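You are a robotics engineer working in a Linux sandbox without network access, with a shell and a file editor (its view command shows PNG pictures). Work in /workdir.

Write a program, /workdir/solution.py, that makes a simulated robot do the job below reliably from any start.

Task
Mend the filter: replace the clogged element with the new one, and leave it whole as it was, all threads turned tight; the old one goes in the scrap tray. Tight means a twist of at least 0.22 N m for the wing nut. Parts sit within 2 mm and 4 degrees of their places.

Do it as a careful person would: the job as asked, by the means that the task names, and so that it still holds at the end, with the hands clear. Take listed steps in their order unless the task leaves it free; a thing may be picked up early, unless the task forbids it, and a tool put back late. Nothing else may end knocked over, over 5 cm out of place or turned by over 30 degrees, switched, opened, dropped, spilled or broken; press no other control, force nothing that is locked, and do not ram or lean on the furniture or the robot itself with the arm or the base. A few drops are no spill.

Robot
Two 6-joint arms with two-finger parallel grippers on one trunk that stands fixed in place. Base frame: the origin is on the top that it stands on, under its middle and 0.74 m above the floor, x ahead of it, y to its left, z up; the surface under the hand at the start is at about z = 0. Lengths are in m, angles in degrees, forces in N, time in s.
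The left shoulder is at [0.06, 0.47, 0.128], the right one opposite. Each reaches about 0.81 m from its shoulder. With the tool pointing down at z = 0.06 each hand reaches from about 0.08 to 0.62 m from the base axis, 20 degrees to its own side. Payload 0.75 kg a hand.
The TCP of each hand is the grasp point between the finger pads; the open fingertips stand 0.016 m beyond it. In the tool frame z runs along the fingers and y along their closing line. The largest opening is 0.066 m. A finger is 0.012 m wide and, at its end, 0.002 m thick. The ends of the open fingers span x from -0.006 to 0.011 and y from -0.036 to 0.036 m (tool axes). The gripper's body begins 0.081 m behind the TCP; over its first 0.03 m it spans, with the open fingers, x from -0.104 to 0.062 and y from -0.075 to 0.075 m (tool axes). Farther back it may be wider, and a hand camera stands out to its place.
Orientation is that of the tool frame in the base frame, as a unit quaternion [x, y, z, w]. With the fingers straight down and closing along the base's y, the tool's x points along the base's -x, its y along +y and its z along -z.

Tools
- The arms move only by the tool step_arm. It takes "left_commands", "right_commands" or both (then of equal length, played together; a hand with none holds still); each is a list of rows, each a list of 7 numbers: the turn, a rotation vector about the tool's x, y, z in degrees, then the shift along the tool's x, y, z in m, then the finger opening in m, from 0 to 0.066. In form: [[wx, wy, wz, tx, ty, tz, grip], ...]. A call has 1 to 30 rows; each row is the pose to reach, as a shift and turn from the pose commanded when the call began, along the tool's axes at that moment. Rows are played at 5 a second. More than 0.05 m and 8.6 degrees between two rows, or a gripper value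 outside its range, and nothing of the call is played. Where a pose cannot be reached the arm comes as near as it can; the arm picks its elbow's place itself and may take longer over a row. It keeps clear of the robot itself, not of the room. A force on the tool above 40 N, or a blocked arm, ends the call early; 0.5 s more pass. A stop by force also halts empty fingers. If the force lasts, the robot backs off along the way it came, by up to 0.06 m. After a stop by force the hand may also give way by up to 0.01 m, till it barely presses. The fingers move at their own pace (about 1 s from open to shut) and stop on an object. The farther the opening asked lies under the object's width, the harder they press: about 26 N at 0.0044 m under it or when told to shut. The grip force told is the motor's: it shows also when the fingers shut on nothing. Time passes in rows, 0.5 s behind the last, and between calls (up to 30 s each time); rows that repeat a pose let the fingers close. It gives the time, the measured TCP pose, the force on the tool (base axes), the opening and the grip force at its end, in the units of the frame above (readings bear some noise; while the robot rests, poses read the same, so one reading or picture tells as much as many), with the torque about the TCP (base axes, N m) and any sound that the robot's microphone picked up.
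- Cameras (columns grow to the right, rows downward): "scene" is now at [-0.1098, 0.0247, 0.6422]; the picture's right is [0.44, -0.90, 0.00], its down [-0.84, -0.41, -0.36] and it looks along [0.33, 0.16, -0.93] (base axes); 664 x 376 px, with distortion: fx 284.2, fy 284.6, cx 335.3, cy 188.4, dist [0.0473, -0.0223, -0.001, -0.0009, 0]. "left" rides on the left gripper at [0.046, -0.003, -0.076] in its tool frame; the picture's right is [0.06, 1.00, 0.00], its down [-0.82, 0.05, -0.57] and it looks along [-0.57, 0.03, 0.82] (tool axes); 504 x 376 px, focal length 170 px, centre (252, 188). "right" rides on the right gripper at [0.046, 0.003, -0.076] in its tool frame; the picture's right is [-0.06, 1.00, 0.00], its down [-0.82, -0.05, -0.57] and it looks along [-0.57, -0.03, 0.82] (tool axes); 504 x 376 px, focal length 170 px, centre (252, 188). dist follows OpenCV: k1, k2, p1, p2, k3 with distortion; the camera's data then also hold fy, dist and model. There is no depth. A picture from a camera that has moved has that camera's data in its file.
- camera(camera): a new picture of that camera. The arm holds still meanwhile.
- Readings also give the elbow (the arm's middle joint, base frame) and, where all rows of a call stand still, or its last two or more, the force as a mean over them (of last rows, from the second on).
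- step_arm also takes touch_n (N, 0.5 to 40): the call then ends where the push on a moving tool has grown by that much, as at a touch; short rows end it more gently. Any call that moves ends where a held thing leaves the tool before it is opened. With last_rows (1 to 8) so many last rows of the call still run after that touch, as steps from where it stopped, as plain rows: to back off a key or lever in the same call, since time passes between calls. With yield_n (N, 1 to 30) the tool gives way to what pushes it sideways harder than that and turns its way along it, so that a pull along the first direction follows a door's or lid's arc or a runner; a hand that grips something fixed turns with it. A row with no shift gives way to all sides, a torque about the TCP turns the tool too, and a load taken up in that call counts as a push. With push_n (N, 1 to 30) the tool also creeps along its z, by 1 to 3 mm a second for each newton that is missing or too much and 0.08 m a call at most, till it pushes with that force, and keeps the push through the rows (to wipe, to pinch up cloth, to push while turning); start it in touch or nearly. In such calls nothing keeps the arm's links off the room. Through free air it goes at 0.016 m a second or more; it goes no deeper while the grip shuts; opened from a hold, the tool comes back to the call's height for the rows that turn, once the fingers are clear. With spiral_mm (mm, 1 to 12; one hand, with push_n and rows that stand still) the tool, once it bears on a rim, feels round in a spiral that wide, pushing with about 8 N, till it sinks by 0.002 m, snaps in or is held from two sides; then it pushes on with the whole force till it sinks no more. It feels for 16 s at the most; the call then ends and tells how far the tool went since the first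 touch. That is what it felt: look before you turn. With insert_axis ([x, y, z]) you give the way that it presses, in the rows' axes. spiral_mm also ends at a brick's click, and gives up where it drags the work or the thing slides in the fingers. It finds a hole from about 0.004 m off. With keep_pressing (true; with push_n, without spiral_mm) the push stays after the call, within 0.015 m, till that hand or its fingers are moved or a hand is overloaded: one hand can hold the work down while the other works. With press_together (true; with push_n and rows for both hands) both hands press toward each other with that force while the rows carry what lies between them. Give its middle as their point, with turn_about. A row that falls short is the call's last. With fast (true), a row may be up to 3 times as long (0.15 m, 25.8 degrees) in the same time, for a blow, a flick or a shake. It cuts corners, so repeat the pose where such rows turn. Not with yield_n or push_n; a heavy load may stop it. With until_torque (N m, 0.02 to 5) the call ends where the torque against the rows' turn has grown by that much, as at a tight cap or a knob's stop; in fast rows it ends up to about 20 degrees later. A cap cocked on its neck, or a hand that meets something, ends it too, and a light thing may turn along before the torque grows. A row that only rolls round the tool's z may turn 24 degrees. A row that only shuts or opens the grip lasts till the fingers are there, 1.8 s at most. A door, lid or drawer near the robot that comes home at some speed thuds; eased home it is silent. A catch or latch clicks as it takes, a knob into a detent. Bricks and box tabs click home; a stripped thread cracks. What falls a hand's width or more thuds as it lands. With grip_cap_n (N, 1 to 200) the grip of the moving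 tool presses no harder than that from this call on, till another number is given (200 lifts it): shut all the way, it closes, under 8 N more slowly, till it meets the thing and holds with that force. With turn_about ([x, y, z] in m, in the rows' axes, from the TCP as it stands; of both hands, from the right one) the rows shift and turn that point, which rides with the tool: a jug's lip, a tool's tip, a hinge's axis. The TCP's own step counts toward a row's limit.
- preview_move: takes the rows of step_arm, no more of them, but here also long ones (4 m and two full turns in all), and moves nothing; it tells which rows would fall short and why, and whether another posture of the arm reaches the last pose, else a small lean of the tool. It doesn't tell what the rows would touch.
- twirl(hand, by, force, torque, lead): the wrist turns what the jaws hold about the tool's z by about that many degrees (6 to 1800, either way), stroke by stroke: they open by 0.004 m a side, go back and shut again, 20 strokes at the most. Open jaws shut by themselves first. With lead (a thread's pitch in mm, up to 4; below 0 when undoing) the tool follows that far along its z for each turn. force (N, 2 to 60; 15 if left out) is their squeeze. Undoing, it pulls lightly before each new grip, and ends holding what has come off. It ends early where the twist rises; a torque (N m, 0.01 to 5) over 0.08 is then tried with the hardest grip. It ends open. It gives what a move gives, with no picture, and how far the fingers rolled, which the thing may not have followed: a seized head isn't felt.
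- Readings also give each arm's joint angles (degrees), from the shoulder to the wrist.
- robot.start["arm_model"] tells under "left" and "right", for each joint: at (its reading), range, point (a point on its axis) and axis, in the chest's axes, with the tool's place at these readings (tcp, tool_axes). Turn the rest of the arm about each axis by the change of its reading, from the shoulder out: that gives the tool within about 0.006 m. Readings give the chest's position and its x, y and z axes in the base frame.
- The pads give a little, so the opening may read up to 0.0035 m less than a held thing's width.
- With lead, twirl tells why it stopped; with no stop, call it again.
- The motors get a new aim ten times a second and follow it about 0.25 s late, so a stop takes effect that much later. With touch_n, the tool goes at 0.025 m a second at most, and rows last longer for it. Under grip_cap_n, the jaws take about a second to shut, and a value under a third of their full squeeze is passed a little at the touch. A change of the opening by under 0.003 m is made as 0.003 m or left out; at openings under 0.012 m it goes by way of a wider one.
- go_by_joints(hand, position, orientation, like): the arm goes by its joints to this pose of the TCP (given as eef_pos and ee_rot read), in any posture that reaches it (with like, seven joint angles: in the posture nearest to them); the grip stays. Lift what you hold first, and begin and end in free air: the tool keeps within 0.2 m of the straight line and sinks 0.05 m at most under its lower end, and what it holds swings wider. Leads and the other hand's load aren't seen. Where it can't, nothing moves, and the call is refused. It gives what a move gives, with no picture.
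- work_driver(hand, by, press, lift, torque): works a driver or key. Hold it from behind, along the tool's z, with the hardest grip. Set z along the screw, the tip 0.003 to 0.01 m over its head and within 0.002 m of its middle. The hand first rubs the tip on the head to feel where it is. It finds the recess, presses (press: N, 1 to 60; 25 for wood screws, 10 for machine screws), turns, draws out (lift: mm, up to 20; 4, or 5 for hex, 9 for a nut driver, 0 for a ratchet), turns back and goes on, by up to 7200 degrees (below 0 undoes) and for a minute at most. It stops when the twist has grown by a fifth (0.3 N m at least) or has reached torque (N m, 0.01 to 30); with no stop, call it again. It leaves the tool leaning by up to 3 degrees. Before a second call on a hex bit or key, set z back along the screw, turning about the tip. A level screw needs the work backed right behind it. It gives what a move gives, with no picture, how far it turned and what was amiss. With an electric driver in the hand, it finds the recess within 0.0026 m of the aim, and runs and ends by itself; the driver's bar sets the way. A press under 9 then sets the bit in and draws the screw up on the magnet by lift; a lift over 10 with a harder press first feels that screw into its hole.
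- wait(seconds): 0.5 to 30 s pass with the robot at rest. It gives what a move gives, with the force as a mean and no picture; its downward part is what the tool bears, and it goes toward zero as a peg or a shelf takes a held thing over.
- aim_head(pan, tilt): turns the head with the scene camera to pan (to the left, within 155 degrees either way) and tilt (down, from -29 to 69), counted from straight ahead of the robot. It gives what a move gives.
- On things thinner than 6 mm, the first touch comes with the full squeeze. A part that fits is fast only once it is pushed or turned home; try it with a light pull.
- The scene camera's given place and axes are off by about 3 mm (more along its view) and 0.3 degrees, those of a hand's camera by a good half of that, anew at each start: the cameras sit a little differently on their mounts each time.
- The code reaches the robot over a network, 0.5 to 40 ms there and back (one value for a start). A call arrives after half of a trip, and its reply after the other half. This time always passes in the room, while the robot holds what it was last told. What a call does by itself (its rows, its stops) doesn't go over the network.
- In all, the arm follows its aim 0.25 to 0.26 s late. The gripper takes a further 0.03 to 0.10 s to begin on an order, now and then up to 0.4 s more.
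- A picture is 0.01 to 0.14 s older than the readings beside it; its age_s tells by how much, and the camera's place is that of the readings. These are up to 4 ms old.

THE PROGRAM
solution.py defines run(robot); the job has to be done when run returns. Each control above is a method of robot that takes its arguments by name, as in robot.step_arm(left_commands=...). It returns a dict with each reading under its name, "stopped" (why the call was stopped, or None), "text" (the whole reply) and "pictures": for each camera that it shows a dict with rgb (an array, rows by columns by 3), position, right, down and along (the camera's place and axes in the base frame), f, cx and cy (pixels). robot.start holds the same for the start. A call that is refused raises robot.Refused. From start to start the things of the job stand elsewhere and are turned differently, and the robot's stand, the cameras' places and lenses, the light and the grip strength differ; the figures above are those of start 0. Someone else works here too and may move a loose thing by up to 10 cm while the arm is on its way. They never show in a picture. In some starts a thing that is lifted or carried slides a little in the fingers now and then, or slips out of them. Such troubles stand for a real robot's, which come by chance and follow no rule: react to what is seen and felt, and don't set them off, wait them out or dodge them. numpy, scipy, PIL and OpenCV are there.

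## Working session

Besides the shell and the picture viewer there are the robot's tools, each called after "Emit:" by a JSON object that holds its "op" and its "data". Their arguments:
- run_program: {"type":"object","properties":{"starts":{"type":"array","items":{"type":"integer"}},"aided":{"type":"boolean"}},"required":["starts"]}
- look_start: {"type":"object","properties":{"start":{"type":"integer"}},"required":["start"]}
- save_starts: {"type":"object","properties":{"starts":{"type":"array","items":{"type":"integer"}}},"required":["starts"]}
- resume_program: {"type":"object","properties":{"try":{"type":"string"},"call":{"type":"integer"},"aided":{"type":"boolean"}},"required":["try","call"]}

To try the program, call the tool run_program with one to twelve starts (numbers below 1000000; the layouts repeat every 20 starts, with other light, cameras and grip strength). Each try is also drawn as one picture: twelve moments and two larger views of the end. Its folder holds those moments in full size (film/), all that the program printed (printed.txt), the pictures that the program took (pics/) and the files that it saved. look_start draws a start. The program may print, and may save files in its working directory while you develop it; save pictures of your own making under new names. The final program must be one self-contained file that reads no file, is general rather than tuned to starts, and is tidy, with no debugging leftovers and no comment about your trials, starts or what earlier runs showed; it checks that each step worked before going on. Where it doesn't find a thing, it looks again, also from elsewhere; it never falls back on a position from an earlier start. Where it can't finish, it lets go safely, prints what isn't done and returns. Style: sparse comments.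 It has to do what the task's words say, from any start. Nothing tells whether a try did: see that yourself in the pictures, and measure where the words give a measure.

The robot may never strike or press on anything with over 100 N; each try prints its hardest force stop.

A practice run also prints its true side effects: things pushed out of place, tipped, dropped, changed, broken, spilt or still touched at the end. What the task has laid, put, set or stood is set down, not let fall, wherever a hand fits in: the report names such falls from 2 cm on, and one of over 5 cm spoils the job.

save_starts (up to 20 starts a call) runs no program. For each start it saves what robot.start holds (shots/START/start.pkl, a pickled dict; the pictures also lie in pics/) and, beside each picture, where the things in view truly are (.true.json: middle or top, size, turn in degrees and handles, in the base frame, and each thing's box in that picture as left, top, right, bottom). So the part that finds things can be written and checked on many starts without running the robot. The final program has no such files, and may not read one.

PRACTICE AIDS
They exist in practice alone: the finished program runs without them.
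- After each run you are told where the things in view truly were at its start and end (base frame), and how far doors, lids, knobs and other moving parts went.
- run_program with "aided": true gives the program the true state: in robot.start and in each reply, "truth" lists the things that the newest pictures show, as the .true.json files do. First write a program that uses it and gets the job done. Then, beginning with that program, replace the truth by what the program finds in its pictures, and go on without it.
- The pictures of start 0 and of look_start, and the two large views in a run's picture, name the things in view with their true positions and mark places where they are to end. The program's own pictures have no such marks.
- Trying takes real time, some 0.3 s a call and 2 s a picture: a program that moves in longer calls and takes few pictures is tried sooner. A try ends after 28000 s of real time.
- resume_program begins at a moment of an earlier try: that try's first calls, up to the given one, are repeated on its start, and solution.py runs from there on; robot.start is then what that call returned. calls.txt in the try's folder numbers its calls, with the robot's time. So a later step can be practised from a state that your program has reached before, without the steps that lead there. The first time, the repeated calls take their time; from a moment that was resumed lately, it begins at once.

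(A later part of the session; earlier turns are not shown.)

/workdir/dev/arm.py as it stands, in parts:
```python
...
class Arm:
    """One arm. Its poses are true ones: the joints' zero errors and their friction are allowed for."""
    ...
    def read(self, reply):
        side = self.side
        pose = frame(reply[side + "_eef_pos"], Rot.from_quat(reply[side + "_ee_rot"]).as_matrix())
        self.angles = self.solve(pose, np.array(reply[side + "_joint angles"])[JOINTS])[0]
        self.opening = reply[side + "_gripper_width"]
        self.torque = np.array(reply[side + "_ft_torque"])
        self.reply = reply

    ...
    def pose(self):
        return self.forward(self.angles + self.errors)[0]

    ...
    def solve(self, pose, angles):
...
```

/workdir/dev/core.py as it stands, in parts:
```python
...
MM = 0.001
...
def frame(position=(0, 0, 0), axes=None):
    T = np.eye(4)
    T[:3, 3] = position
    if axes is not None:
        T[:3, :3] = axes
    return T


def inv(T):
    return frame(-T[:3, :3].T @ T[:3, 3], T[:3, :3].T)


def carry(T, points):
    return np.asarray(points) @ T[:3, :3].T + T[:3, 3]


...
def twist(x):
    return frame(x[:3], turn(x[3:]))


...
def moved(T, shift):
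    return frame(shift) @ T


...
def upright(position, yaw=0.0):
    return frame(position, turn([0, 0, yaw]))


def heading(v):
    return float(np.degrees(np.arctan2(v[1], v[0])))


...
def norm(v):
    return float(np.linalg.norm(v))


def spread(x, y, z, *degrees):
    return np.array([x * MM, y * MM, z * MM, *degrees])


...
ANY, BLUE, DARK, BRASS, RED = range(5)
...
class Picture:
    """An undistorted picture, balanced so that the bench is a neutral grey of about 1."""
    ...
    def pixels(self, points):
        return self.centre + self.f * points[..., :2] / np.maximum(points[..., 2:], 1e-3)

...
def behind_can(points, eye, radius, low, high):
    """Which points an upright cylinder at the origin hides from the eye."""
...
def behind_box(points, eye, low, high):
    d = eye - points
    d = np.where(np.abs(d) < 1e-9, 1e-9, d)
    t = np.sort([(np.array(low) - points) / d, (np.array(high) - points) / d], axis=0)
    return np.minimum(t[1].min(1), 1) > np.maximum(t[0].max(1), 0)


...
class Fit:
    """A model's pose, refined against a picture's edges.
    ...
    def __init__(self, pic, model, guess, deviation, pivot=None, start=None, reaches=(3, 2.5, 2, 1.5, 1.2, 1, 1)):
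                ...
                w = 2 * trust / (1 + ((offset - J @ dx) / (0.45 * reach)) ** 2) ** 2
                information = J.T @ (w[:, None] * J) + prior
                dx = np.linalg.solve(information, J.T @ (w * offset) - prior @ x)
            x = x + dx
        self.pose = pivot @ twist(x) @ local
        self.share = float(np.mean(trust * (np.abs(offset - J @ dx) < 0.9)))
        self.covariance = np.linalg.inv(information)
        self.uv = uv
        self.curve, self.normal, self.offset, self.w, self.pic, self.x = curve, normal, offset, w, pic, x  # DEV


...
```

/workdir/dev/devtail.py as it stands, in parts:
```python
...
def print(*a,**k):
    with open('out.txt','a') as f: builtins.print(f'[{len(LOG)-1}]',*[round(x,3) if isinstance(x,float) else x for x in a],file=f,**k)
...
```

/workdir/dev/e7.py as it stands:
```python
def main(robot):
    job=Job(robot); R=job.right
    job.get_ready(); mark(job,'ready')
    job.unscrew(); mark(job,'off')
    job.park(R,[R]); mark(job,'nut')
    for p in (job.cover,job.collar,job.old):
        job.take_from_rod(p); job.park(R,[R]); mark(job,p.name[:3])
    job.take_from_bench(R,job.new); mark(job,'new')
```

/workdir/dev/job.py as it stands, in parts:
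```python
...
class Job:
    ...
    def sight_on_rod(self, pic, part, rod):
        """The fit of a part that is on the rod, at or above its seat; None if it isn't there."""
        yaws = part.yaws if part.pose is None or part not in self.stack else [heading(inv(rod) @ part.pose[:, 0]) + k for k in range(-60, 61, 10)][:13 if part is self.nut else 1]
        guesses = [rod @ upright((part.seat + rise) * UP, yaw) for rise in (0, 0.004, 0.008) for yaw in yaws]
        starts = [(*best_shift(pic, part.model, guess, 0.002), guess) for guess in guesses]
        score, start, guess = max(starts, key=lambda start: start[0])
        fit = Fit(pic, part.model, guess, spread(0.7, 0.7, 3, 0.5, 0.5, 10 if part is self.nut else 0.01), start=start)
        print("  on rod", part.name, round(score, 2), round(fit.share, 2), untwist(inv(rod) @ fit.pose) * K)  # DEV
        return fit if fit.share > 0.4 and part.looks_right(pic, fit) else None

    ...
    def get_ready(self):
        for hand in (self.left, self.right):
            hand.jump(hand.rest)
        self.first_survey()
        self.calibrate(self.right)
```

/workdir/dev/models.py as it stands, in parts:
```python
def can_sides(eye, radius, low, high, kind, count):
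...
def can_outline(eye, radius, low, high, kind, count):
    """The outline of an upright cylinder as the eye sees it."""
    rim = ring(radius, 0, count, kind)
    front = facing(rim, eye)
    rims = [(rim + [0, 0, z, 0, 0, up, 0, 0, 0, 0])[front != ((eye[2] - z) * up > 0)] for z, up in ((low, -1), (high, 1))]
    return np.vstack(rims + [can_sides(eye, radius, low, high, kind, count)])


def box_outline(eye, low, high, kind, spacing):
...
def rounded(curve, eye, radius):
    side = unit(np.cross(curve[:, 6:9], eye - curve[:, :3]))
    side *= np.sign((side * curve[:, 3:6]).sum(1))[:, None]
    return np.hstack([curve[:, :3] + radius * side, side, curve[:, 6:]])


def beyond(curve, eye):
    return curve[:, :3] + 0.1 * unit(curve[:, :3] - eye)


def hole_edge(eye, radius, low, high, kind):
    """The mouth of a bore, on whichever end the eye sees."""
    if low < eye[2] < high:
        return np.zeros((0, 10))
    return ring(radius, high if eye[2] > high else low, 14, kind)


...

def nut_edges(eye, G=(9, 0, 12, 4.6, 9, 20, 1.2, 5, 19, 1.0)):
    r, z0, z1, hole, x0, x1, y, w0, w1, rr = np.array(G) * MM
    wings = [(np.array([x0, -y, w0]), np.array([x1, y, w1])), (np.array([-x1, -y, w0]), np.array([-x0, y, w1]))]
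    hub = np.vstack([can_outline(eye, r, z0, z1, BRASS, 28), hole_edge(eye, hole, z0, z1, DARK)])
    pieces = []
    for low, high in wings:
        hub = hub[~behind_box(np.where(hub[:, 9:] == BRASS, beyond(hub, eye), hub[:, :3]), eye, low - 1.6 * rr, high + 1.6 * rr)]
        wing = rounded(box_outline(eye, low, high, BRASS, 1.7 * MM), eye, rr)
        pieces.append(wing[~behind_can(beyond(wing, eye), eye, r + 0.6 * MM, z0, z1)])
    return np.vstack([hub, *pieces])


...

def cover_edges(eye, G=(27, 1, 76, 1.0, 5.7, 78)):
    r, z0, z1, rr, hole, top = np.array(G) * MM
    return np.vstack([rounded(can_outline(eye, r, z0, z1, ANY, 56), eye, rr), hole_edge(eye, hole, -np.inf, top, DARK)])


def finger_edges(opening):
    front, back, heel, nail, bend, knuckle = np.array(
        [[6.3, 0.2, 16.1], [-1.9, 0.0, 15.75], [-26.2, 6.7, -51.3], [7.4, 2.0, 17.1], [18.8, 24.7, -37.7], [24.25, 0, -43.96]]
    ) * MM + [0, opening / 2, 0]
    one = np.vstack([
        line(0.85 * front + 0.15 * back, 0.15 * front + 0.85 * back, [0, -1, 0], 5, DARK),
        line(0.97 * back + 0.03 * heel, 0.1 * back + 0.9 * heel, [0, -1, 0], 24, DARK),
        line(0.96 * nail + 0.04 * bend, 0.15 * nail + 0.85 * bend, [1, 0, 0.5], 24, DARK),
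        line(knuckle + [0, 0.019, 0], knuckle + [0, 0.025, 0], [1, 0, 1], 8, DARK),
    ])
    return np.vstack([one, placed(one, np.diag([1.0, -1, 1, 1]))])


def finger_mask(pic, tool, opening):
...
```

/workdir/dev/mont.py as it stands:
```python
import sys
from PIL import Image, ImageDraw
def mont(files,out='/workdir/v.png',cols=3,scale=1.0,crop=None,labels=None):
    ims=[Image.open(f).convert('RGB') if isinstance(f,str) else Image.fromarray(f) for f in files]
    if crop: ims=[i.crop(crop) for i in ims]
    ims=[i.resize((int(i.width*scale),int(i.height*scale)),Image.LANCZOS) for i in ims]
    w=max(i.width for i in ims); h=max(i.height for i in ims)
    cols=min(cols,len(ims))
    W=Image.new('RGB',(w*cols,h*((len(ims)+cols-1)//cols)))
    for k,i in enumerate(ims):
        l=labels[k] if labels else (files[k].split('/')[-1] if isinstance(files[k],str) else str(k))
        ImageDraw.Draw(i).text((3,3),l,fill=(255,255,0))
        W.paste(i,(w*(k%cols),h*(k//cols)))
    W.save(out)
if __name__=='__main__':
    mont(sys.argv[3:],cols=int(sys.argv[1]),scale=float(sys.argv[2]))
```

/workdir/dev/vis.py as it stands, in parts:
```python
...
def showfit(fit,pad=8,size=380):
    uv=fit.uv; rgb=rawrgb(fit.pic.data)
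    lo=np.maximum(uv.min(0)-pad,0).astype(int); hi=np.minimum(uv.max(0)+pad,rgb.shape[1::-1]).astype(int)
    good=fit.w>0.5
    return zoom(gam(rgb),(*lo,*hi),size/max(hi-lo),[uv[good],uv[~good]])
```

```bash
cd /workdir && cat $(./last)/out.txt
```

```text
[4] found filter [ 307.38 -173.21    0.  ] 0.675
[4] found scrap tray [352.9  -41.25   0.  ] 0.81
[4] found new element [244.32   2.4    0.  ] 0.692
[6] mount 0.946 [-1.67 -0.6   2.76  0.01 -0.17 -0.04]
[13]   sight 0.82 [ 0.37 -3.79  3.98  1.98 -1.49 -0.11]
[13]   sight 0.78 [-4.04  7.58  2.86  1.47 -3.8  -0.47]
[13]   sight 0.87 [-3.88  6.52  0.05  1.15 -2.66 -0.19]
[13]   sight 0.86 [-9.42 -4.89  2.05  2.37  1.65 -0.3 ]
[13] calib [-1.02 -0.12  0.04  2.56  0.86 -0.43  1.02  6.13 -0.61] 5.128
[13]   sight 0.86 [ 3.89 -0.54  2.63 -0.36 -1.79  0.07]
[13]   sight 0.78 [ 2.49  0.85  2.07  0.46 -1.08  0.09]
[13]   sight 0.87 [ 0.7  -0.72 -0.67  0.11 -0.2   0.04]
[13]   sight 0.86 [-2.3  -0.32  1.34 -0.07  0.64  0.01]
[13] calib [-1.01 -0.13  0.04  2.57  0.85 -0.41  1.    6.28 -0.66] 4.724
[13]   sight 0.86 [ 4.58 -0.75  2.79 -0.37 -1.98  0.03]
[13]   sight 0.79 [ 2.33  0.62  1.89  0.43 -1.02  0.06]
[13]   sight 0.87 [ 0.75 -0.81 -0.74  0.09 -0.22  0.  ]
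[13]   sight 0.86 [-2.22 -0.28  1.27 -0.07  0.63 -0.03]
[13] calib [-1.01 -0.13  0.04  2.57  0.86 -0.41  0.98  6.25 -0.66] 4.758
[13] == ready 22.5 32.733
[15]   rod 0.98 [-0.21 -0.05 -0.48  0.08 -0.01  0.02] [0.11 0.22 0.48]
[16]   on rod wing nut 0.31 0.3 [ -0.3   -0.05 105.06   0.07  -0.02 -42.29]
[16] Traceback (most recent call last):
  File "solution.py", line 1143, in run
    try: main(Spy(robot))
         ~~~~^^^^^^^^^^^^
  File "solution.py", line 1149, in main
    job.unscrew(); mark(job,'off')
    ~~~~~~~~~~~^^
  File "solution.py", line 1086, in unscrew
    angle = self.grip_nut(rod, -1)
  File "solution.py", line 1055, in grip_nut
    raise Trouble("the wing nut isn't on the rod")
<run_path>.Trouble: the wing nut isn't on the rod
```

```bash
cd /workdir && cat >> dev/vis.py <<'E'
K=np.array([1000,1000,1000,1,1,1])
class Replay:
    def __init__(s,run):
        s.L=pickle.load(open(run+'/log.pkl','rb')); s.start=s.L[0][1]; s.i=0
    def __getattr__(s,n):
        def f(**k):
            s.i+=1
            if s.i>=len(s.L): raise StopIteration
            assert s.L[s.i][0]==n,(s.i,s.L[s.i][0],n)
            return s.L[s.i][1]
        return f
FITS=[]
_init=Fit.__init__
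def _logged(self,*a,**k): _init(self,*a,**k); self.args=a; FITS.append(self)
Fit.__init__=_logged
E
cat > /tmp/a.py <<'E'
from vis import *
job=Job(Replay('runs/009_start4')); job.get_ready()
mont([showfit(f,size=470) for f in FITS[-4:]],cols=4)
for f in FITS[-4:]: print(np.sqrt(np.diag(f.covariance))*K)
E
./py /tmp/a.py | tail -4
```

```text
[2.88 1.38 1.38 0.28 0.84 0.41]
[1.84 1.21 1.37 0.22 0.6  0.39]
[0.58 0.33 0.53 0.13 0.2  0.24]
[0.75 0.38 0.64 0.16 0.27 0.29]
```

View /workdir/v.png

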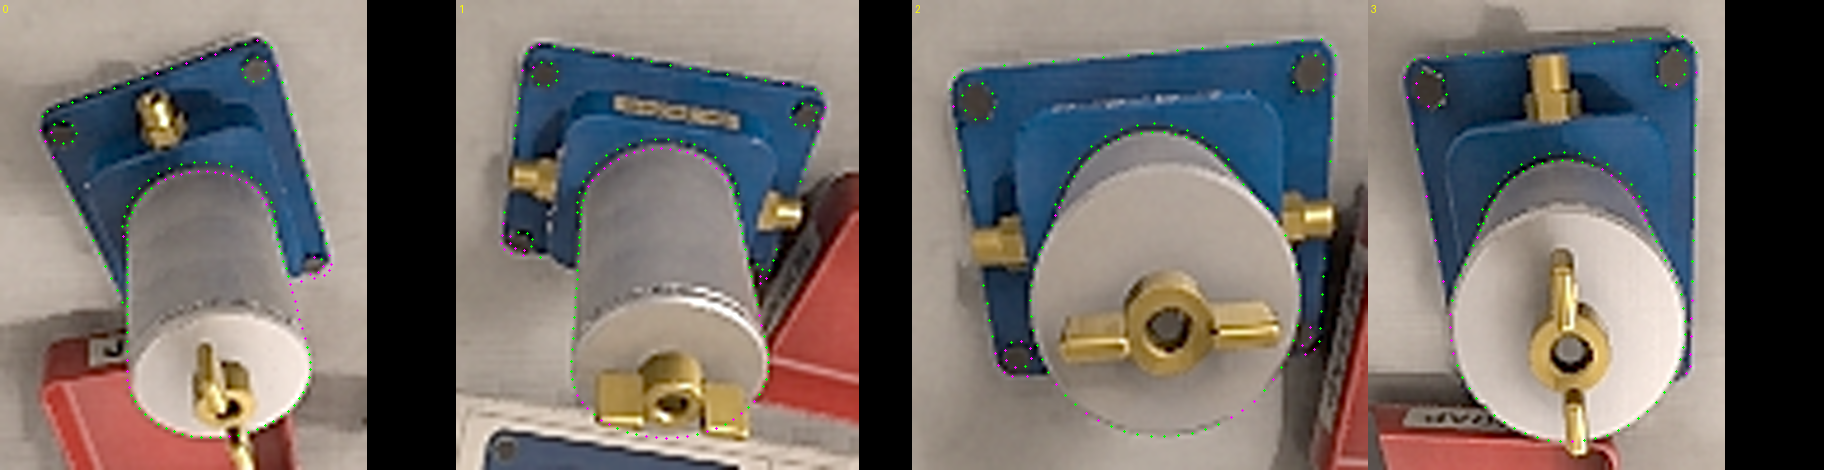

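```bash
cd /workdir && python3 - <<'E'
s=open('dev/job.py').read()
a=s.index("        yaws = part.yaws if part.pose is None"); b=s.index("        guesses = [rod @")
s=s[:a]+s[b:]
s=s.replace("for rise in (0, 0.004, 0.008) for yaw in yaws]","for rise in (0, 0.004, 0.008) for yaw in part.yaws]")
open('dev/job.py','w').write(s)
s=open('dev/models.py').read()
s=s.replace("G=(27, 1, 76, 1.0, 5.7, 78)","G=(27, 1, 74.3, 1.0, 5.7, 78)")
open('dev/models.py','w').write(s)
E
./mk e7
```

```text
(no output)
```

Emit:
{"op": "run_program", "data": {"starts": [4], "aided": true}}

```text
start 4: the program ran to its end; ended at 306 s after 184 calls; force stops 0; side effects: filter element is still touched; picture: runs/010_start4/film.png
truly, at the start (base frame, m): new element middle [0.249, 0.005, 0.028], turned 33.0 degrees; filter cover middle [0.31, -0.17, 0.067], turned -90.0 degrees; wing nut middle [0.31, -0.17, 0.116], turned -90.0 degrees; scrap tray top [0.359, -0.039, 0.004], turned -8.0 degrees; swing arm middle [0.373, 0.397, 0.08], turned to 80.0 degrees (shut 0.0, open 80.0); probe slide middle [0.359, 0.382, 0.079], slid to 0.0 (shut 0.0, open 0.042); gauging probe middle [0.22, 0.32, 0.066], turned -90.0 degrees; probe leaflet middle [0.569, 0.49, 0.133], turned -90.0 degrees; copper test workpiece middle [0.31, 0.68, 0.008], turned -90.0 degrees; scrap tray middle [0.359, -0.039, 0.015], turned -8.0 degrees; filter leaflet middle [0.56, -0.039, 0.133], turned -95.0 degrees
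truly, at the end (base frame, m): new element middle [0.247, 0.003, 0.189], turned 33.0 degrees; element collar middle [0.351, -0.307, 0.005], turned -136.0 degrees; filter cover middle [0.171, -0.189, 0.039], turned -90.0 degrees; wing nut middle [0.253, -0.308, 0.01], turned 134.0 degrees; clogged element middle [0.17, -0.069, 0.028], turned -91.0 degrees; scrap tray top [0.359, -0.039, 0.004], turned -8.0 degrees; scrap tray middle [0.359, -0.039, 0.015], turned -8.0 degrees; swing arm middle [0.373, 0.397, 0.08], turned to 80.0 degrees (shut 0.0, open 80.0); probe slide middle [0.359, 0.382, 0.079], slid to 0.0 (shut 0.0, open 0.042); gauging probe middle [0.22, 0.32, 0.066], turned -90.0 degrees; filter leaflet middle [0.56, -0.039, 0.133], turned -95.0 degrees; probe leaflet middle [0.569, 0.49, 0.133], turned -90.0 degrees; copper test workpiece middle [0.31, 0.68, 0.008], turned -90.0 degrees
truly, parts that move: swing arm turns from 0 (shut) to 80 (open) degrees: 80 at the start, 80 to 80 on the way, 80 at the end; probe slide slides from 0 (shut) to 42 (open) mm: 0 at the start, 0 to 0 on the way, 0 at the end
```

```bash
cd /workdir && cat $(./last)/out.txt | tail -n +15
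```

```text
[13]   sight 0.84 [ 2.54 -0.22  1.   -0.06 -1.14 -0.07]
[13]   sight 0.81 [ 1.94  0.49  2.07  0.45 -0.71  0.13]
[13]   sight 0.91 [ 0.34 -0.52 -0.52  0.13 -0.04  0.11]
[13]   sight 0.9 [-1.96 -0.23  1.11  0.02  0.47 -0.17]
[13] calib [-1.06 -0.19  0.42  2.61  0.49 -0.31  1.58  5.72 -0.2 ] 3.813
[13] == ready 23.1 35.687
[15]   rod 1.0 [-0.09 -0.08 -0.22  0.12 -0.06  0.11] [0.17 0.14 0.22]
[16]   on rod wing nut 0.59 0.83 [ -0.22   0.09 103.3   -0.01  -0.04  90.02]
[24]   on rod wing nut 0.47 0.68 [ -1.84   0.06 104.43  -0.14  -0.13  89.25]
[26]   closed wing nut 0.016 [ 0.23 -0.4  17.71]
[27] stroke 180 1.052 [-1.8, -4.2, -7.4] [-0.03 -0.14 -0.07] 43.6
[30]   on rod wing nut 0.52 0.79 [ -2.22  -0.23 105.14  -0.19  -0.22  89.51]
[34]   closed wing nut 0.016 [-0.1  -0.81 18.23]
[35] stroke 180 0.818 [1.1, 0.6, -5.9] [-0.09  0.04 -0.09] 56.8
[38]   on rod wing nut 0.61 0.81 [ -2.1   -0.07 105.48  -0.16  -0.17  88.02]
[45]   closed wing nut 0.016 [ 0.42 -0.66 20.16]
[46] stroke 180 0.587 [1.3, 1.0, -5.9] [-0.12 -0.12 -0.17] 73.4
[49]   on rod wing nut 0.63 0.7 [ -2.02  -0.24 105.94  -0.19  -0.24  87.12]
[51]   closed wing nut 0.016 [ 0.84 -0.97 17.36]
[52] stroke 180 1.227 [-1.0, -2.4, -14.1] [ 0.15 -0.1  -0.11] 84.4
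[55]   on rod wing nut 0.7 0.8 [ -1.85  -0.09 106.77  -0.19  -0.18  86.27]
[57]   closed wing nut 0.016 [ 0.16 -0.75 19.2 ]
[58] stroke 180 0.769 [-1.7, -3.7, -9.1] [-0.05 -0.16 -0.11] 95.4
[61]   on rod wing nut 0.72 0.81 [ -2.12  -0.4  106.88  -0.21  -0.26  85.96]
[65]   closed wing nut 0.016 [-0.34 -0.74 19.75]
[66] stroke 180 0.91 [-1.6, -1.5, -11.3] [ 0.03 -0.2  -0.11] 108.6
[69]   on rod wing nut 0.71 0.83 [ -2.24  -0.5  107.28  -0.17  -0.24  85.47]
[72]   closed wing nut 0.016 [-0.52 -0.66 20.62]
[73] stroke 180 0.81 [-1.4, -4.1, -13.2] [ 0.07 -0.19 -0.13] 120.6
[76]   on rod wing nut 0.74 0.77 [ -2.11  -0.31 107.92  -0.21  -0.26  85.  ]
[78]   closed wing nut 0.016 [-0.38 -0.76 19.9 ]
[79] stroke 180 0.668 [0.0, -2.0, -11.6] [ 0.03 -0.07 -0.13] 131.5
[82]   on rod wing nut 0.77 0.87 [ -2.22  -0.86 108.31  -0.12  -0.23  84.73]
[85]   closed wing nut 0.016 [ 0.07 -0.91 18.1 ]
[86] stroke 180 0.59 [1.5, 1.3, -11.1] [ 0.   -0.1  -0.12] 143.7
[89]   on rod wing nut 0.73 0.69 [ -2.03  -0.26 109.58  -0.23  -0.23  83.87]
[95]   closed wing nut 0.016 [-0.02 -0.8  19.95]
[96] stroke 180 0.896 [-1.3, -1.1, -8.4] [-0.11 -0.17 -0.1 ] 158.7
[99]   on rod wing nut 0.76 0.79 [ -1.73  -0.06 110.88  -0.23  -0.21  83.49]
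[101]   closed wing nut 0.016 [ 0.22 -0.57 18.43]
[102] stroke 180 3.3 [-0.2, -0.2, -4.7] [-0.1  -0.01 -0.07] 169.7
[105] == off 174.9 239.898
[106]   load wing nut 0.76 [-1.46  0.11 -0.35 -0.18 -0.13 -0.45] 0.84 [-2.28  0.14  1.78 -0.78  1.02 -0.88]
[107] survey scrap tray (0.8108644769267229, array([ 0.07, -0.06,  0.08]))
[107] survey new element (0.716749702528557, array([-0.13, -0.07, -0.09]))
[107] park wing nut [ 0.25 -0.31  0.  ]
[109]   load wing nut 0.82 [ 0.1  -0.13 -0.12 -0.15 -0.09  0.39] 0.86 [ 0.45 -0.24  0.01 -0.54 -1.79  0.54]
[111]    stop: stopped in row 8 (right hand): the force on the tool changed by as much as was asked; the commanded pose now l
[111]   down [ 0.78  0.39 -1.61] stopped in row 8 (right hand): the force on the tool changed by as much as was asked; the commanded pose now lies on the row's line, as far along as the tool got
[114] == nut 189.2 260.938
[116]   rod 0.98 [-0.09  0.08 -0.27 -0.02 -0.    0.1 ] [-0.09  0.09  0.27]
[116]   on rod cover 0.88 0.87 [-0.22 -0.04 27.44  0.04  0.1   0.  ]
[124]   closed cover 0.055 [-0.44 -1.47 65.81]
[127]   load cover 0.69 [ 0.98  0.05 -0.59  0.24  0.58  0.  ] 0.69 [ 1.    0.04 -0.66  0.24  0.59  0.  ]
[128] survey scrap tray (0.8098416056369375, array([-0.15,  0.11,  0.19]))
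[128] survey new element (0.693975061600725, array([ 0.1 , -0.09, -0.11]))
[128] survey wing nut (0.49840886755187735, array([0.  , 2.75, 1.58]))
[128] park cover [ 0.17 -0.19  0.  ]
[130]   load cover 0.76 [ 0.08 -0.04 -0.04  0.01 -0.07 -0.  ] 0.76 [ 0.09 -0.04 -0.04  0.01 -0.08 -0.  ]
[132]    stop: stopped in row 7 (right hand): the force on the tool changed by as much as was asked; the commanded pose now l
[132]   down [-0.09 -0.41 -0.31] stopped in row 7 (right hand): the force on the tool changed by as much as was asked; the commanded pose now lies on the row's line, as far along as the tool got
[135] == cov 224.2 308.349
[137]   rod 0.94 [-0.37 -0.   -0.23  0.08 -0.08  0.05] [0.05 0.42 0.23]
[137]   on rod collar 0.86 0.68 [-0.29 -0.18 87.44  0.02 -0.03  0.  ]
[140]   closed collar 0.033 [-0.8  -0.89 16.5 ]
[143]   load collar 0.76 [ 1.27 -0.06  0.69  0.01  0.29  0.  ] 0.73 [ 1.28 -0.04  0.97  0.13 -0.25  0.  ]
[144] survey scrap tray (0.8103309128066272, array([-0.13,  0.07,  0.21]))
[144] survey new element (0.6915776742208247, array([-0.16,  0.06, -0.1 ]))
[144] survey wing nut (0.5065807436752647, array([-0.38,  3.75,  1.54]))
[144] survey cover (0.49943848487317694, array([-0.31,  1.77,  0.51]))
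[144] park collar [ 0.35 -0.31  0.  ]
[146]   load collar 0.84 [-0.18  0.01  0.41 -0.07 -0.03 -0.  ] 0.84 [-0.24 -0.02  0.66 -0.17 -0.35 -0.  ]
[148]    stop: stopped in row 8 (right hand): the force on the tool changed by as much as was asked; the commanded pose now l
[148]   down [ 0.16  0.84 -2.03] stopped in row 8 (right hand): the force on the tool changed by as much as was asked; the commanded pose now lies on the row's line, as far along as the tool got
[151] == col 252.4 349.313
[153]   rod 0.93 [-0.34  0.01 -0.05  0.05  0.    0.14] [0.02 0.34 0.05]
[153]   on rod clogged element 0.6 0.72 [ 0.26 -0.05 31.8   0.31 -0.13  0.  ]
[157]   closed clogged element 0.04 [-0.36 -1.18 48.52]
[160]   load clogged element 0.81 [ 1.84 -0.04  0.3  -0.12 -0.48 -0.  ] 0.81 [ 1.85 -0.1   0.28 -0.21 -0.51 -0.  ]
[161] survey scrap tray (0.8096699996008097, array([-0.16, -0.08,  0.33]))
[161] survey new element (0.693061858676497, array([ 0.23, -0.1 , -0.12]))
[161] survey wing nut (0.5116325664486833, array([0.18, 3.21, 1.58]))
[161] survey cover (0.45987356631038273, array([-0.27,  1.82,  0.48]))
[161] survey collar (0.7502085575139527, array([-1.93,  3.53,  1.96]))
[161] park clogged element [ 0.17 -0.07  0.  ]
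[163]   load clogged element 0.84 [0.04 0.04 0.04 0.1  0.01 0.  ] 0.84 [0.04 0.05 0.05 0.13 0.01 0.  ]
[165]    stop: stopped in row 8 (right hand): the force on the tool changed by as much as was asked; the commanded pose now l
[165]   down [ 0.12  0.06 -3.56] stopped in row 8 (right hand): the force on the tool changed by as much as was asked; the commanded pose now lies on the row's line, as far along as the tool got
[168] == clo 283.4 388.373
[170]   seen new element 0.73 0.51 [1.34 0.26] [247.11   8.43  -0.97]
[172]   seen new element 0.73 0.59 [-0.08 -0.51] [247.04   7.93  -2.13]
[183]   closed new element 0.04 [ 0.61 -0.97 48.48]
[184] == new 306.4 414.958
```

```bash
cd /workdir && cat > /tmp/a.py <<'E'
from vis import *
R=Replay('runs/010_start4'); A=Arm(R,'right')
prev=None
for i,(n,o) in enumerate(R.L):
    if n=='go_by_joints' and o['args']['hand']=='right': cmd=frame(o['args']['position'],Rot.from_quat(o['args']['orientation']).as_matrix())
    if n=='step_arm':
        r=np.array(o['args']['right_commands'][-1]); cmd=cmd@twist(np.r_[r[3:6],r[:3]])
    if 'right_eef_pos' in o and i>2:
        A.read(o)
        if 17<=i<=26 or 38<=i<=45 or 171<=i<=183: print(i,n[:4],len(o['args'].get('right_commands',[])),'q',A.angles,'lead',A.solve(cmd,A.angles)[0]-A.angles,np.array(o['right_eef_pos'])*1000)
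E
./py /tmp/a.py | cut -c1-170
```

```text
17 step 12 q [ 51.96   7.56  93.4   -2.85  78.52 141.33] lead [ 0.07 -0.47 -0.4   0.09 -0.04  0.25] [ 310.9 -165.1  161. ]
18 step 9 q [ 51.56   9.35  98.27  -2.71  71.7  140.73] lead [-0.2  -0.46  0.04  0.09 -0.35 -0.02] [ 313.  -165.6  124. ]
19 step 3 q [ 51.58   9.28  98.57  -2.7   71.59 140.75] lead [-0.21 -0.38 -0.3   0.27  0.16 -0.04] [ 312.2 -166.4  123. ]
20 step 3 q [ 51.52   9.5   98.46  -2.56  71.57 140.65] lead [-0.16 -0.67 -0.19  0.12 -0.53  0.05] [ 312.5 -165.9  122. ]
21 step 3 q [ 51.53   9.44  98.56  -2.59  71.3  140.67] lead [-0.17 -0.61 -0.29  0.25 -0.14  0.03] [ 312.8 -165.6  121.9]
22 step 3 q [ 51.53   9.45  98.57  -2.59  71.29 140.76] lead [-0.17 -0.61 -0.3   0.24 -0.07 -0.05] [ 312.8 -165.6  121.8]
23 step 3 q [ 51.52   9.44  98.6   -2.59  71.26 140.75] lead [-0.16 -0.61 -0.33  0.24  0.01 -0.04] [ 312.8 -165.7  121.7]
25 step 6 q [ 51.88   9.32  98.47  -2.56  71.76 141.  ] lead [ 0.29 -1.52 -0.59 -0.09 -0.09  0.46] [ 310.2 -164.9  123.2]
26 step 2 q [ 52.     9.23  98.56  -2.96  71.58 141.33] lead [ 0.16 -1.44 -0.68  0.3   0.09  0.14] [ 310.7 -165.   123.4]
39 step 6 q [ 51.93   8.81  98.37  -2.52  71.82 142.32] lead [ 0.22 -0.41 -0.79  0.01  0.02  0.18] [ 310.  -164.3  127.2]
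40 step 3 q [ 51.96   8.83  98.34  -2.52  71.82 142.35] lead [ 0.19 -0.46 -0.77 -0.09  0.18  0.15] [ 309.9 -164.1  127.2]
41 step 3 q [ 51.97   8.84  98.32  -2.52  71.83 142.36] lead [ 0.18 -0.47 -0.75 -0.14  0.2   0.15] [ 309.9 -164.   127.2]
42 step 3 q [ 51.97   8.84  98.32  -2.52  71.83 142.36] lead [ 0.18 -0.47 -0.75 -0.16  0.22  0.15] [ 309.9 -164.   127.2]
43 step 3 q [ 51.98   8.86  98.3   -2.52  71.84 142.37] lead [ 0.17 -0.49 -0.73 -0.16  0.22  0.14] [ 309.9 -163.9  127.2]
44 step 3 q [ 51.98   8.86  98.3   -2.52  71.84 142.37] lead [ 0.17 -0.49 -0.73 -0.17  0.24  0.14] [ 309.9 -163.9  127.2]
45 step 2 q [ 51.91   8.92  98.28  -2.85  72.06 142.4 ] lead [ 0.24 -0.55 -0.71  0.15  0.01  0.11] [ 310.7 -165.4  126.9]
171 step 7 q [ 69.62  34.97  66.62  -2.45  77.73 -80.74] lead [ 0.26 -0.58 -0.5  -0.05  0.41 -0.27] [247.8  11.9  79.9]
173 step 3 q [ 69.65  35.    66.57  -2.26  78.23 -80.76] lead [ 0.12 -0.62 -0.71  0.02  0.1  -0.01] [246.4  10.8  79.8]
174 step 3 q [ 69.65  35.07  66.44  -2.26  78.28 -80.76] lead [ 0.12 -0.69 -0.56 -0.09 -0.48  0.08] [246.5  11.1  79.8]
175 step 3 q [ 69.65  35.09  66.41  -2.26  78.29 -80.76] lead [ 0.11 -0.71 -0.52 -0.1  -0.37  0.08] [246.5  11.2  79.8]
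176 step 3 q [ 69.56  35.07  66.43  -2.13  78.19 -80.88] lead [ 0.21 -0.68 -0.54 -0.23 -0.23  0.2 ] [247.   11.3  79.9]
177 step 9 q [ 69.61  36.63  69.92  -2.35  72.44 -80.79] lead [ 0.25 -0.58 -0.22 -0.15  0.15 -0.23] [247.7  12.9  48.2]
178 step 3 q [ 69.62  36.66  69.96  -2.29  72.95 -80.8 ] lead [ 0.16 -0.61 -0.27  0.02 -0.11  0.09] [246.7  11.1  47.7]
179 step 3 q [ 69.62  36.65  70.02  -2.29  72.9  -80.8 ] lead [ 0.16 -0.6  -0.33 -0.   -0.08  0.1 ] [246.7  11.   47.5]
180 step 3 q [ 69.63  36.65  70.04  -2.29  72.88 -80.79] lead [ 0.15 -0.6  -0.35  0.01 -0.13  0.09] [246.6  11.   47.4]
181 step 3 q [ 69.63  36.66  70.05  -2.29  72.87 -80.79] lead [ 0.15 -0.61 -0.36 -0.01 -0.14  0.08] [246.6  11.   47.3]
182 step 3 q [ 69.62  36.79  69.88  -2.3   73.01 -80.79] lead [ 0.15 -0.74 -0.19 -0.   -0.3   0.09] [246.7  11.1  46.9]
183 step 2 q [ 69.6   36.74  69.97  -2.29  72.85 -80.82] lead [ 0.17 -0.7  -0.28 -0.01 -0.14  0.11] [246.9  11.2  46.9]
```

```bash
cd /workdir && python3 - <<'E'
s=open('dev/core.py').read()
s=s.replace("self.pic, self.x = curve, normal, offset, w, pic, x  # DEV","self.pic, self.x, self.J, self.dx, self.prior = curve, normal, offset, w, pic, x, J, dx, prior  # DEV")
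open('dev/core.py','w').write(s)
s=open('dev/models.py').read()
a=s.index("def nut_edges"); b=s.index("def finger_edges")
s=s[:a]+'''def nut_edges(eye, G=(9, 0, 12, 4.6, 12, 9, 20, 1.2, 5, 19, 1.0)):
    r, z0, z1, hole, zh, x0, x1, y, w0, w1, rr = np.array(G) * MM
    wings = [(np.array([x0, -y, w0]), np.array([x1, y, w1])), (np.array([-x1, -y, w0]), np.array([-x0, y, w1]))]
    hub = np.vstack([can_outline(eye, r, z0, z1, BRASS, 28), hole_edge(eye, hole, z0, zh, DARK)])
    pieces = []
    for low, high in wings:
        hub = hub[~behind_box(np.where(hub[:, 9:] == BRASS, beyond(hub, eye), hub[:, :3]), eye, low - 1.6 * rr, high + 1.6 * rr)]
        wing = rounded(box_outline(eye, low, high, BRASS, 1.7 * MM), eye, rr)
        pieces.append(wing[~behind_can(beyond(wing, eye), eye, r + 0.6 * MM, z0, z1)])
    return np.vstack([hub, *pieces])


def collar_edges(eye, G=(17, 0, 10, 6.8, 10)):
    r, z0, z1, hole, zh = np.array(G) * MM
    return np.vstack([can_outline(eye, r, z0, z1, BRASS, 44), hole_edge(eye, hole, z0, zh, ANY)])


def element_edges(eye, kind, G=(21, 0, 1.5, 54.5, 56, 6.6, 56, 19.5, 21)):
    r, z0, z1, z2, z3, hole, zh, pleats, rb = np.array(G) * MM
    curve = np.vstack([can_outline(eye, rb, z0, z1, ANY, 40), can_outline(eye, r, z2, z3, ANY, 40), can_sides(eye, pleats, z1, z2, kind, 40)])
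    hidden = [behind_can(curve[:, :3], eye, radius - 0.5 * MM, low, high) for radius, low, high in ((rb, z0, z1), (pleats, z1, z2), (r, z2, z3))]
    return np.vstack([curve[~np.any(hidden, axis=0)], hole_edge(eye, hole, z0, zh, DARK)])


def cover_edges(eye, G=(27, 1, 74.3, 1.0, 5.7, 78)):
    r, z0, z1, rr, hole, top = np.array(G) * MM
    return np.vstack([rounded(can_outline(eye, r, z0, z1, ANY, 56), eye, rr), hole_edge(eye, hole, -np.inf, top, DARK)])


'''+s[b:]
open('dev/models.py','w').write(s)
E
cat > dev/calm.py <<'E'
from vis import *
import inspect
def icp(fn,G0,sig,items,rounds=10,show=None):
    G=np.array(G0,float); sig=np.array(sig,float); starts={}
    for rnd in range(rounds):
        H=np.diag(1/sig**2); b=(np.array(G0)-G)/sig**2; fits=[]
        for n,(pic,guess,dev,pivot,start) in enumerate(items):
            f=Fit(pic,lambda e:fn(e,G=G),guess,dev,pivot,starts.get(n,start),reaches=(3,2.5,2,2) if rnd<rounds-4 else (2,1.5,1.2,1.2))
            if not f.share: continue
            starts[n]=f.pose; fits.append(f)
            T=inv(pic.camera)@f.pose; eye=inv(T)[:3,3]
            uv0=pic.pixels(carry(T,fn(eye,G=G)[:,:3])); i0=np.linalg.norm(f.uv[:,None]-uv0,axis=2).argmin(1); uv0=uv0[i0]
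            Jg=[]
            for e in np.eye(len(G)):
                uv=pic.pixels(carry(T,fn(eye,G=G+.01*e)[:,:3])); d=np.linalg.norm(uv0[:,None]-uv,axis=2); j=d.argmin(1)
                Jg.append(((uv[j]-uv0)*f.normal).sum(1)/.01*(d.min(1)<.1))
            Jg=np.array(Jg).T; W=f.w[:,None]; r=f.offset-f.J@f.dx
            A=np.linalg.inv(f.J.T@(W*f.J)+f.prior); C=Jg.T@(W*f.J)
            H+=Jg.T@(W*Jg)-C@A@C.T; b+=Jg.T@(f.w*r)-C@A@(f.J.T@(f.w*r)-f.prior@f.x)
        G=G+np.linalg.solve(H,b)
    print('G',G.round(2).tolist(),'\n  sd',np.sqrt(np.diag(np.linalg.inv(H))),'share',np.percentile([f.share for f in fits],[0,20,50]))
    return G,fits
def gather(runs):
    items={}
    for run,script in runs:
        job=Job(Replay(run)); rods={}
        def add(part,*it): items.setdefault(part.name,[]).append(it)
        o1,o2,o3=job.sight_on_rod,job.sight_load,job.spot_thing
        cnt=[0]
        def s1(pic,part,rod):
            fit=o1(pic,part,rod)
            if fit:
                b=Fit(pic,job.filter_edges,job.filter.pose,spread(.7,.7,.9,.4,.4,.6),pic.tool); z=part.seat
                if part is job.nut: z+=max(0,cnt[0]-1)*.000625; cnt[0]+=1
                g=b.pose@upright([0,0,z],heading(fit.pose[:,0])); l=.3 if part in (job.nut,job.cover) else .6
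                add(part,pic,g,spread(l,l,.4,.2,.2,5 if part is job.nut else .01),None,fit.pose)
            return fit
        def s2(hand):
            part=hand.load; pic=o2(hand); pic2=Picture(pic.data); pic2.camera=pic.camera; pic2.tool=pic.tool; pic2.clear[finger_mask(pic2,pic.tool,hand.opening)]=0
            add(part,pic2,moved(part.pose,[0,0,0]),spread(3,.5,3,.8,.8,5 if part is job.nut else .01),pic.tool,part.pose); return pic
        def s3(pic,th,*a):
            fit=o3(pic,th,*a)
            if fit and hasattr(pic,'tool') and th is not job.tray: add(th,pic,upright([*fit.pose[:2,3],0],heading(fit.pose[:,0])),spread(3,3,.6,.3,.3,5 if th is job.nut else .01),None,fit.pose)
            return fit
        job.sight_on_rod,job.sight_load,job.spot_thing=s1,s2,s3
        ns=dict(globals(),Job=lambda r:job,mark=lambda *a:None); exec(open(script).read(),ns)
        try: ns['main'](None)
        except (StopIteration,AssertionError) as e: print('ended',e)
    return items
E
cat > /tmp/a.py <<'E'
from calm import *
import vis; vis.print=lambda *a:None
items=gather([('runs/010_start4','dev/e7.py')])
for v in items.values():
    for it in v: [it[0].__dict__.pop(k,None) for k in ('fields','slopes','colours')]
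pickle.dump(items,open('/tmp/items.pkl','wb')); print({k:len(v) for k,v in items.items()})
E
./py /tmp/a.py
cat > /tmp/b.py <<'E'
from calm import *
items=pickle.load(open('/tmp/items.pkl','rb')); ims=[]
D=lambda f:inspect.signature(f).parameters['G'].default
for nm,fn,G,sig in [('wing nut',nut_edges,D(nut_edges),[1,.3,1,1,1,1,1,1,2,1,.3]),('collar',collar_edges,D(collar_edges),[1,.3,.5,1,.5]),('cover',cover_edges,D(cover_edges),[1,1,2,.01,1,.5]),
   ('new element',functools.partial(element_edges,kind=BRASS),D(element_edges),[1,.5,.1,1,.5,1,1,1,1]),('clogged element',functools.partial(element_edges,kind=DARK),D(element_edges),[1,.5,.1,1,.5,1,1,1,1])]:
    G,fits=icp(fn,G,sig,items[nm]); print(nm,np.array([f.x[:3]*1000 for f in fits]).round(1).tolist()); ims+=[showfit(fits[0],pad=4),showfit(fits[-1],pad=4)]
mont(ims,cols=5)
E
./py /tmp/b.py
```

```text
{'wing nut': 14, 'cover': 3, 'collar': 3, 'clogged element': 3, 'new element': 2}
G [8.72, -0.19, 10.74, 4.44, 9.61, 9.28, 18.56, 1.13, 0.8, 18.08, 1.1] 
  sd [0.05 0.23 0.23 0.06 0.23 0.69 0.27 0.25 0.98 0.39 0.26] share [0.76 0.9  0.95]
wing nut [[-0.1, 0.2, -0.1], [0.2, 1.1, -0.2], [0.1, 1.3, 0.0], [0.1, 1.2, -0.1], [0.1, 1.2, -0.2], [0.2, 1.1, -0.2], [0.1, 1.2, -0.1], [0.1, 1.3, -0.2], [0.0, 1.2, -0.1], [0.0, 1.2, -0.2], [0.0, 1.2, -0.1], [0.0, 1.2, 0.0], [0.8, -0.1, -2.8], [1.0, -0.1, -3.0]]
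G [16.57, -0.03, 10.24, 6.54, 9.61] 
  sd [0.15 0.29 0.4  0.12 0.35] share [0.68 0.7  0.74]
collar [[-0.3, -0.9, -0.2], [0.8, 0.0, -1.2], [0.7, 0.0, -1.2]]
G [26.55, 0.85, 75.73, 1.0, 5.67, 77.52] 
  sd [0.14 0.89 0.44 0.01 0.08 0.43] share [0.85 0.86 0.87]
cover [[-0.1, -0.4, -0.3], [0.9, 0.0, 0.3], [0.8, 0.0, 0.4]]
G [19.96, 0.05, 1.5, 53.95, 55.88, 6.87, 55.9, 20.03, 19.3] 
  sd [0.13 0.5  0.1  0.78 0.43 0.12 0.54 0.24 0.33] share [0.85 0.86 0.87]
new element [[1.0, 0.3, 0.2], [1.2, -0.0, -0.6]]
G [20.71, 0.19, 1.5, 54.15, 55.75, 6.33, 55.59, 20.18, 20.82] 
  sd [0.15 0.48 0.1  0.81 0.41 0.09 0.42 0.17 0.19] share [0.66 0.77 0.92]
clogged element [[0.2, -0.6, -0.2], [0.5, 0.1, -1.1], [0.5, 0.0, -1.1]]
```

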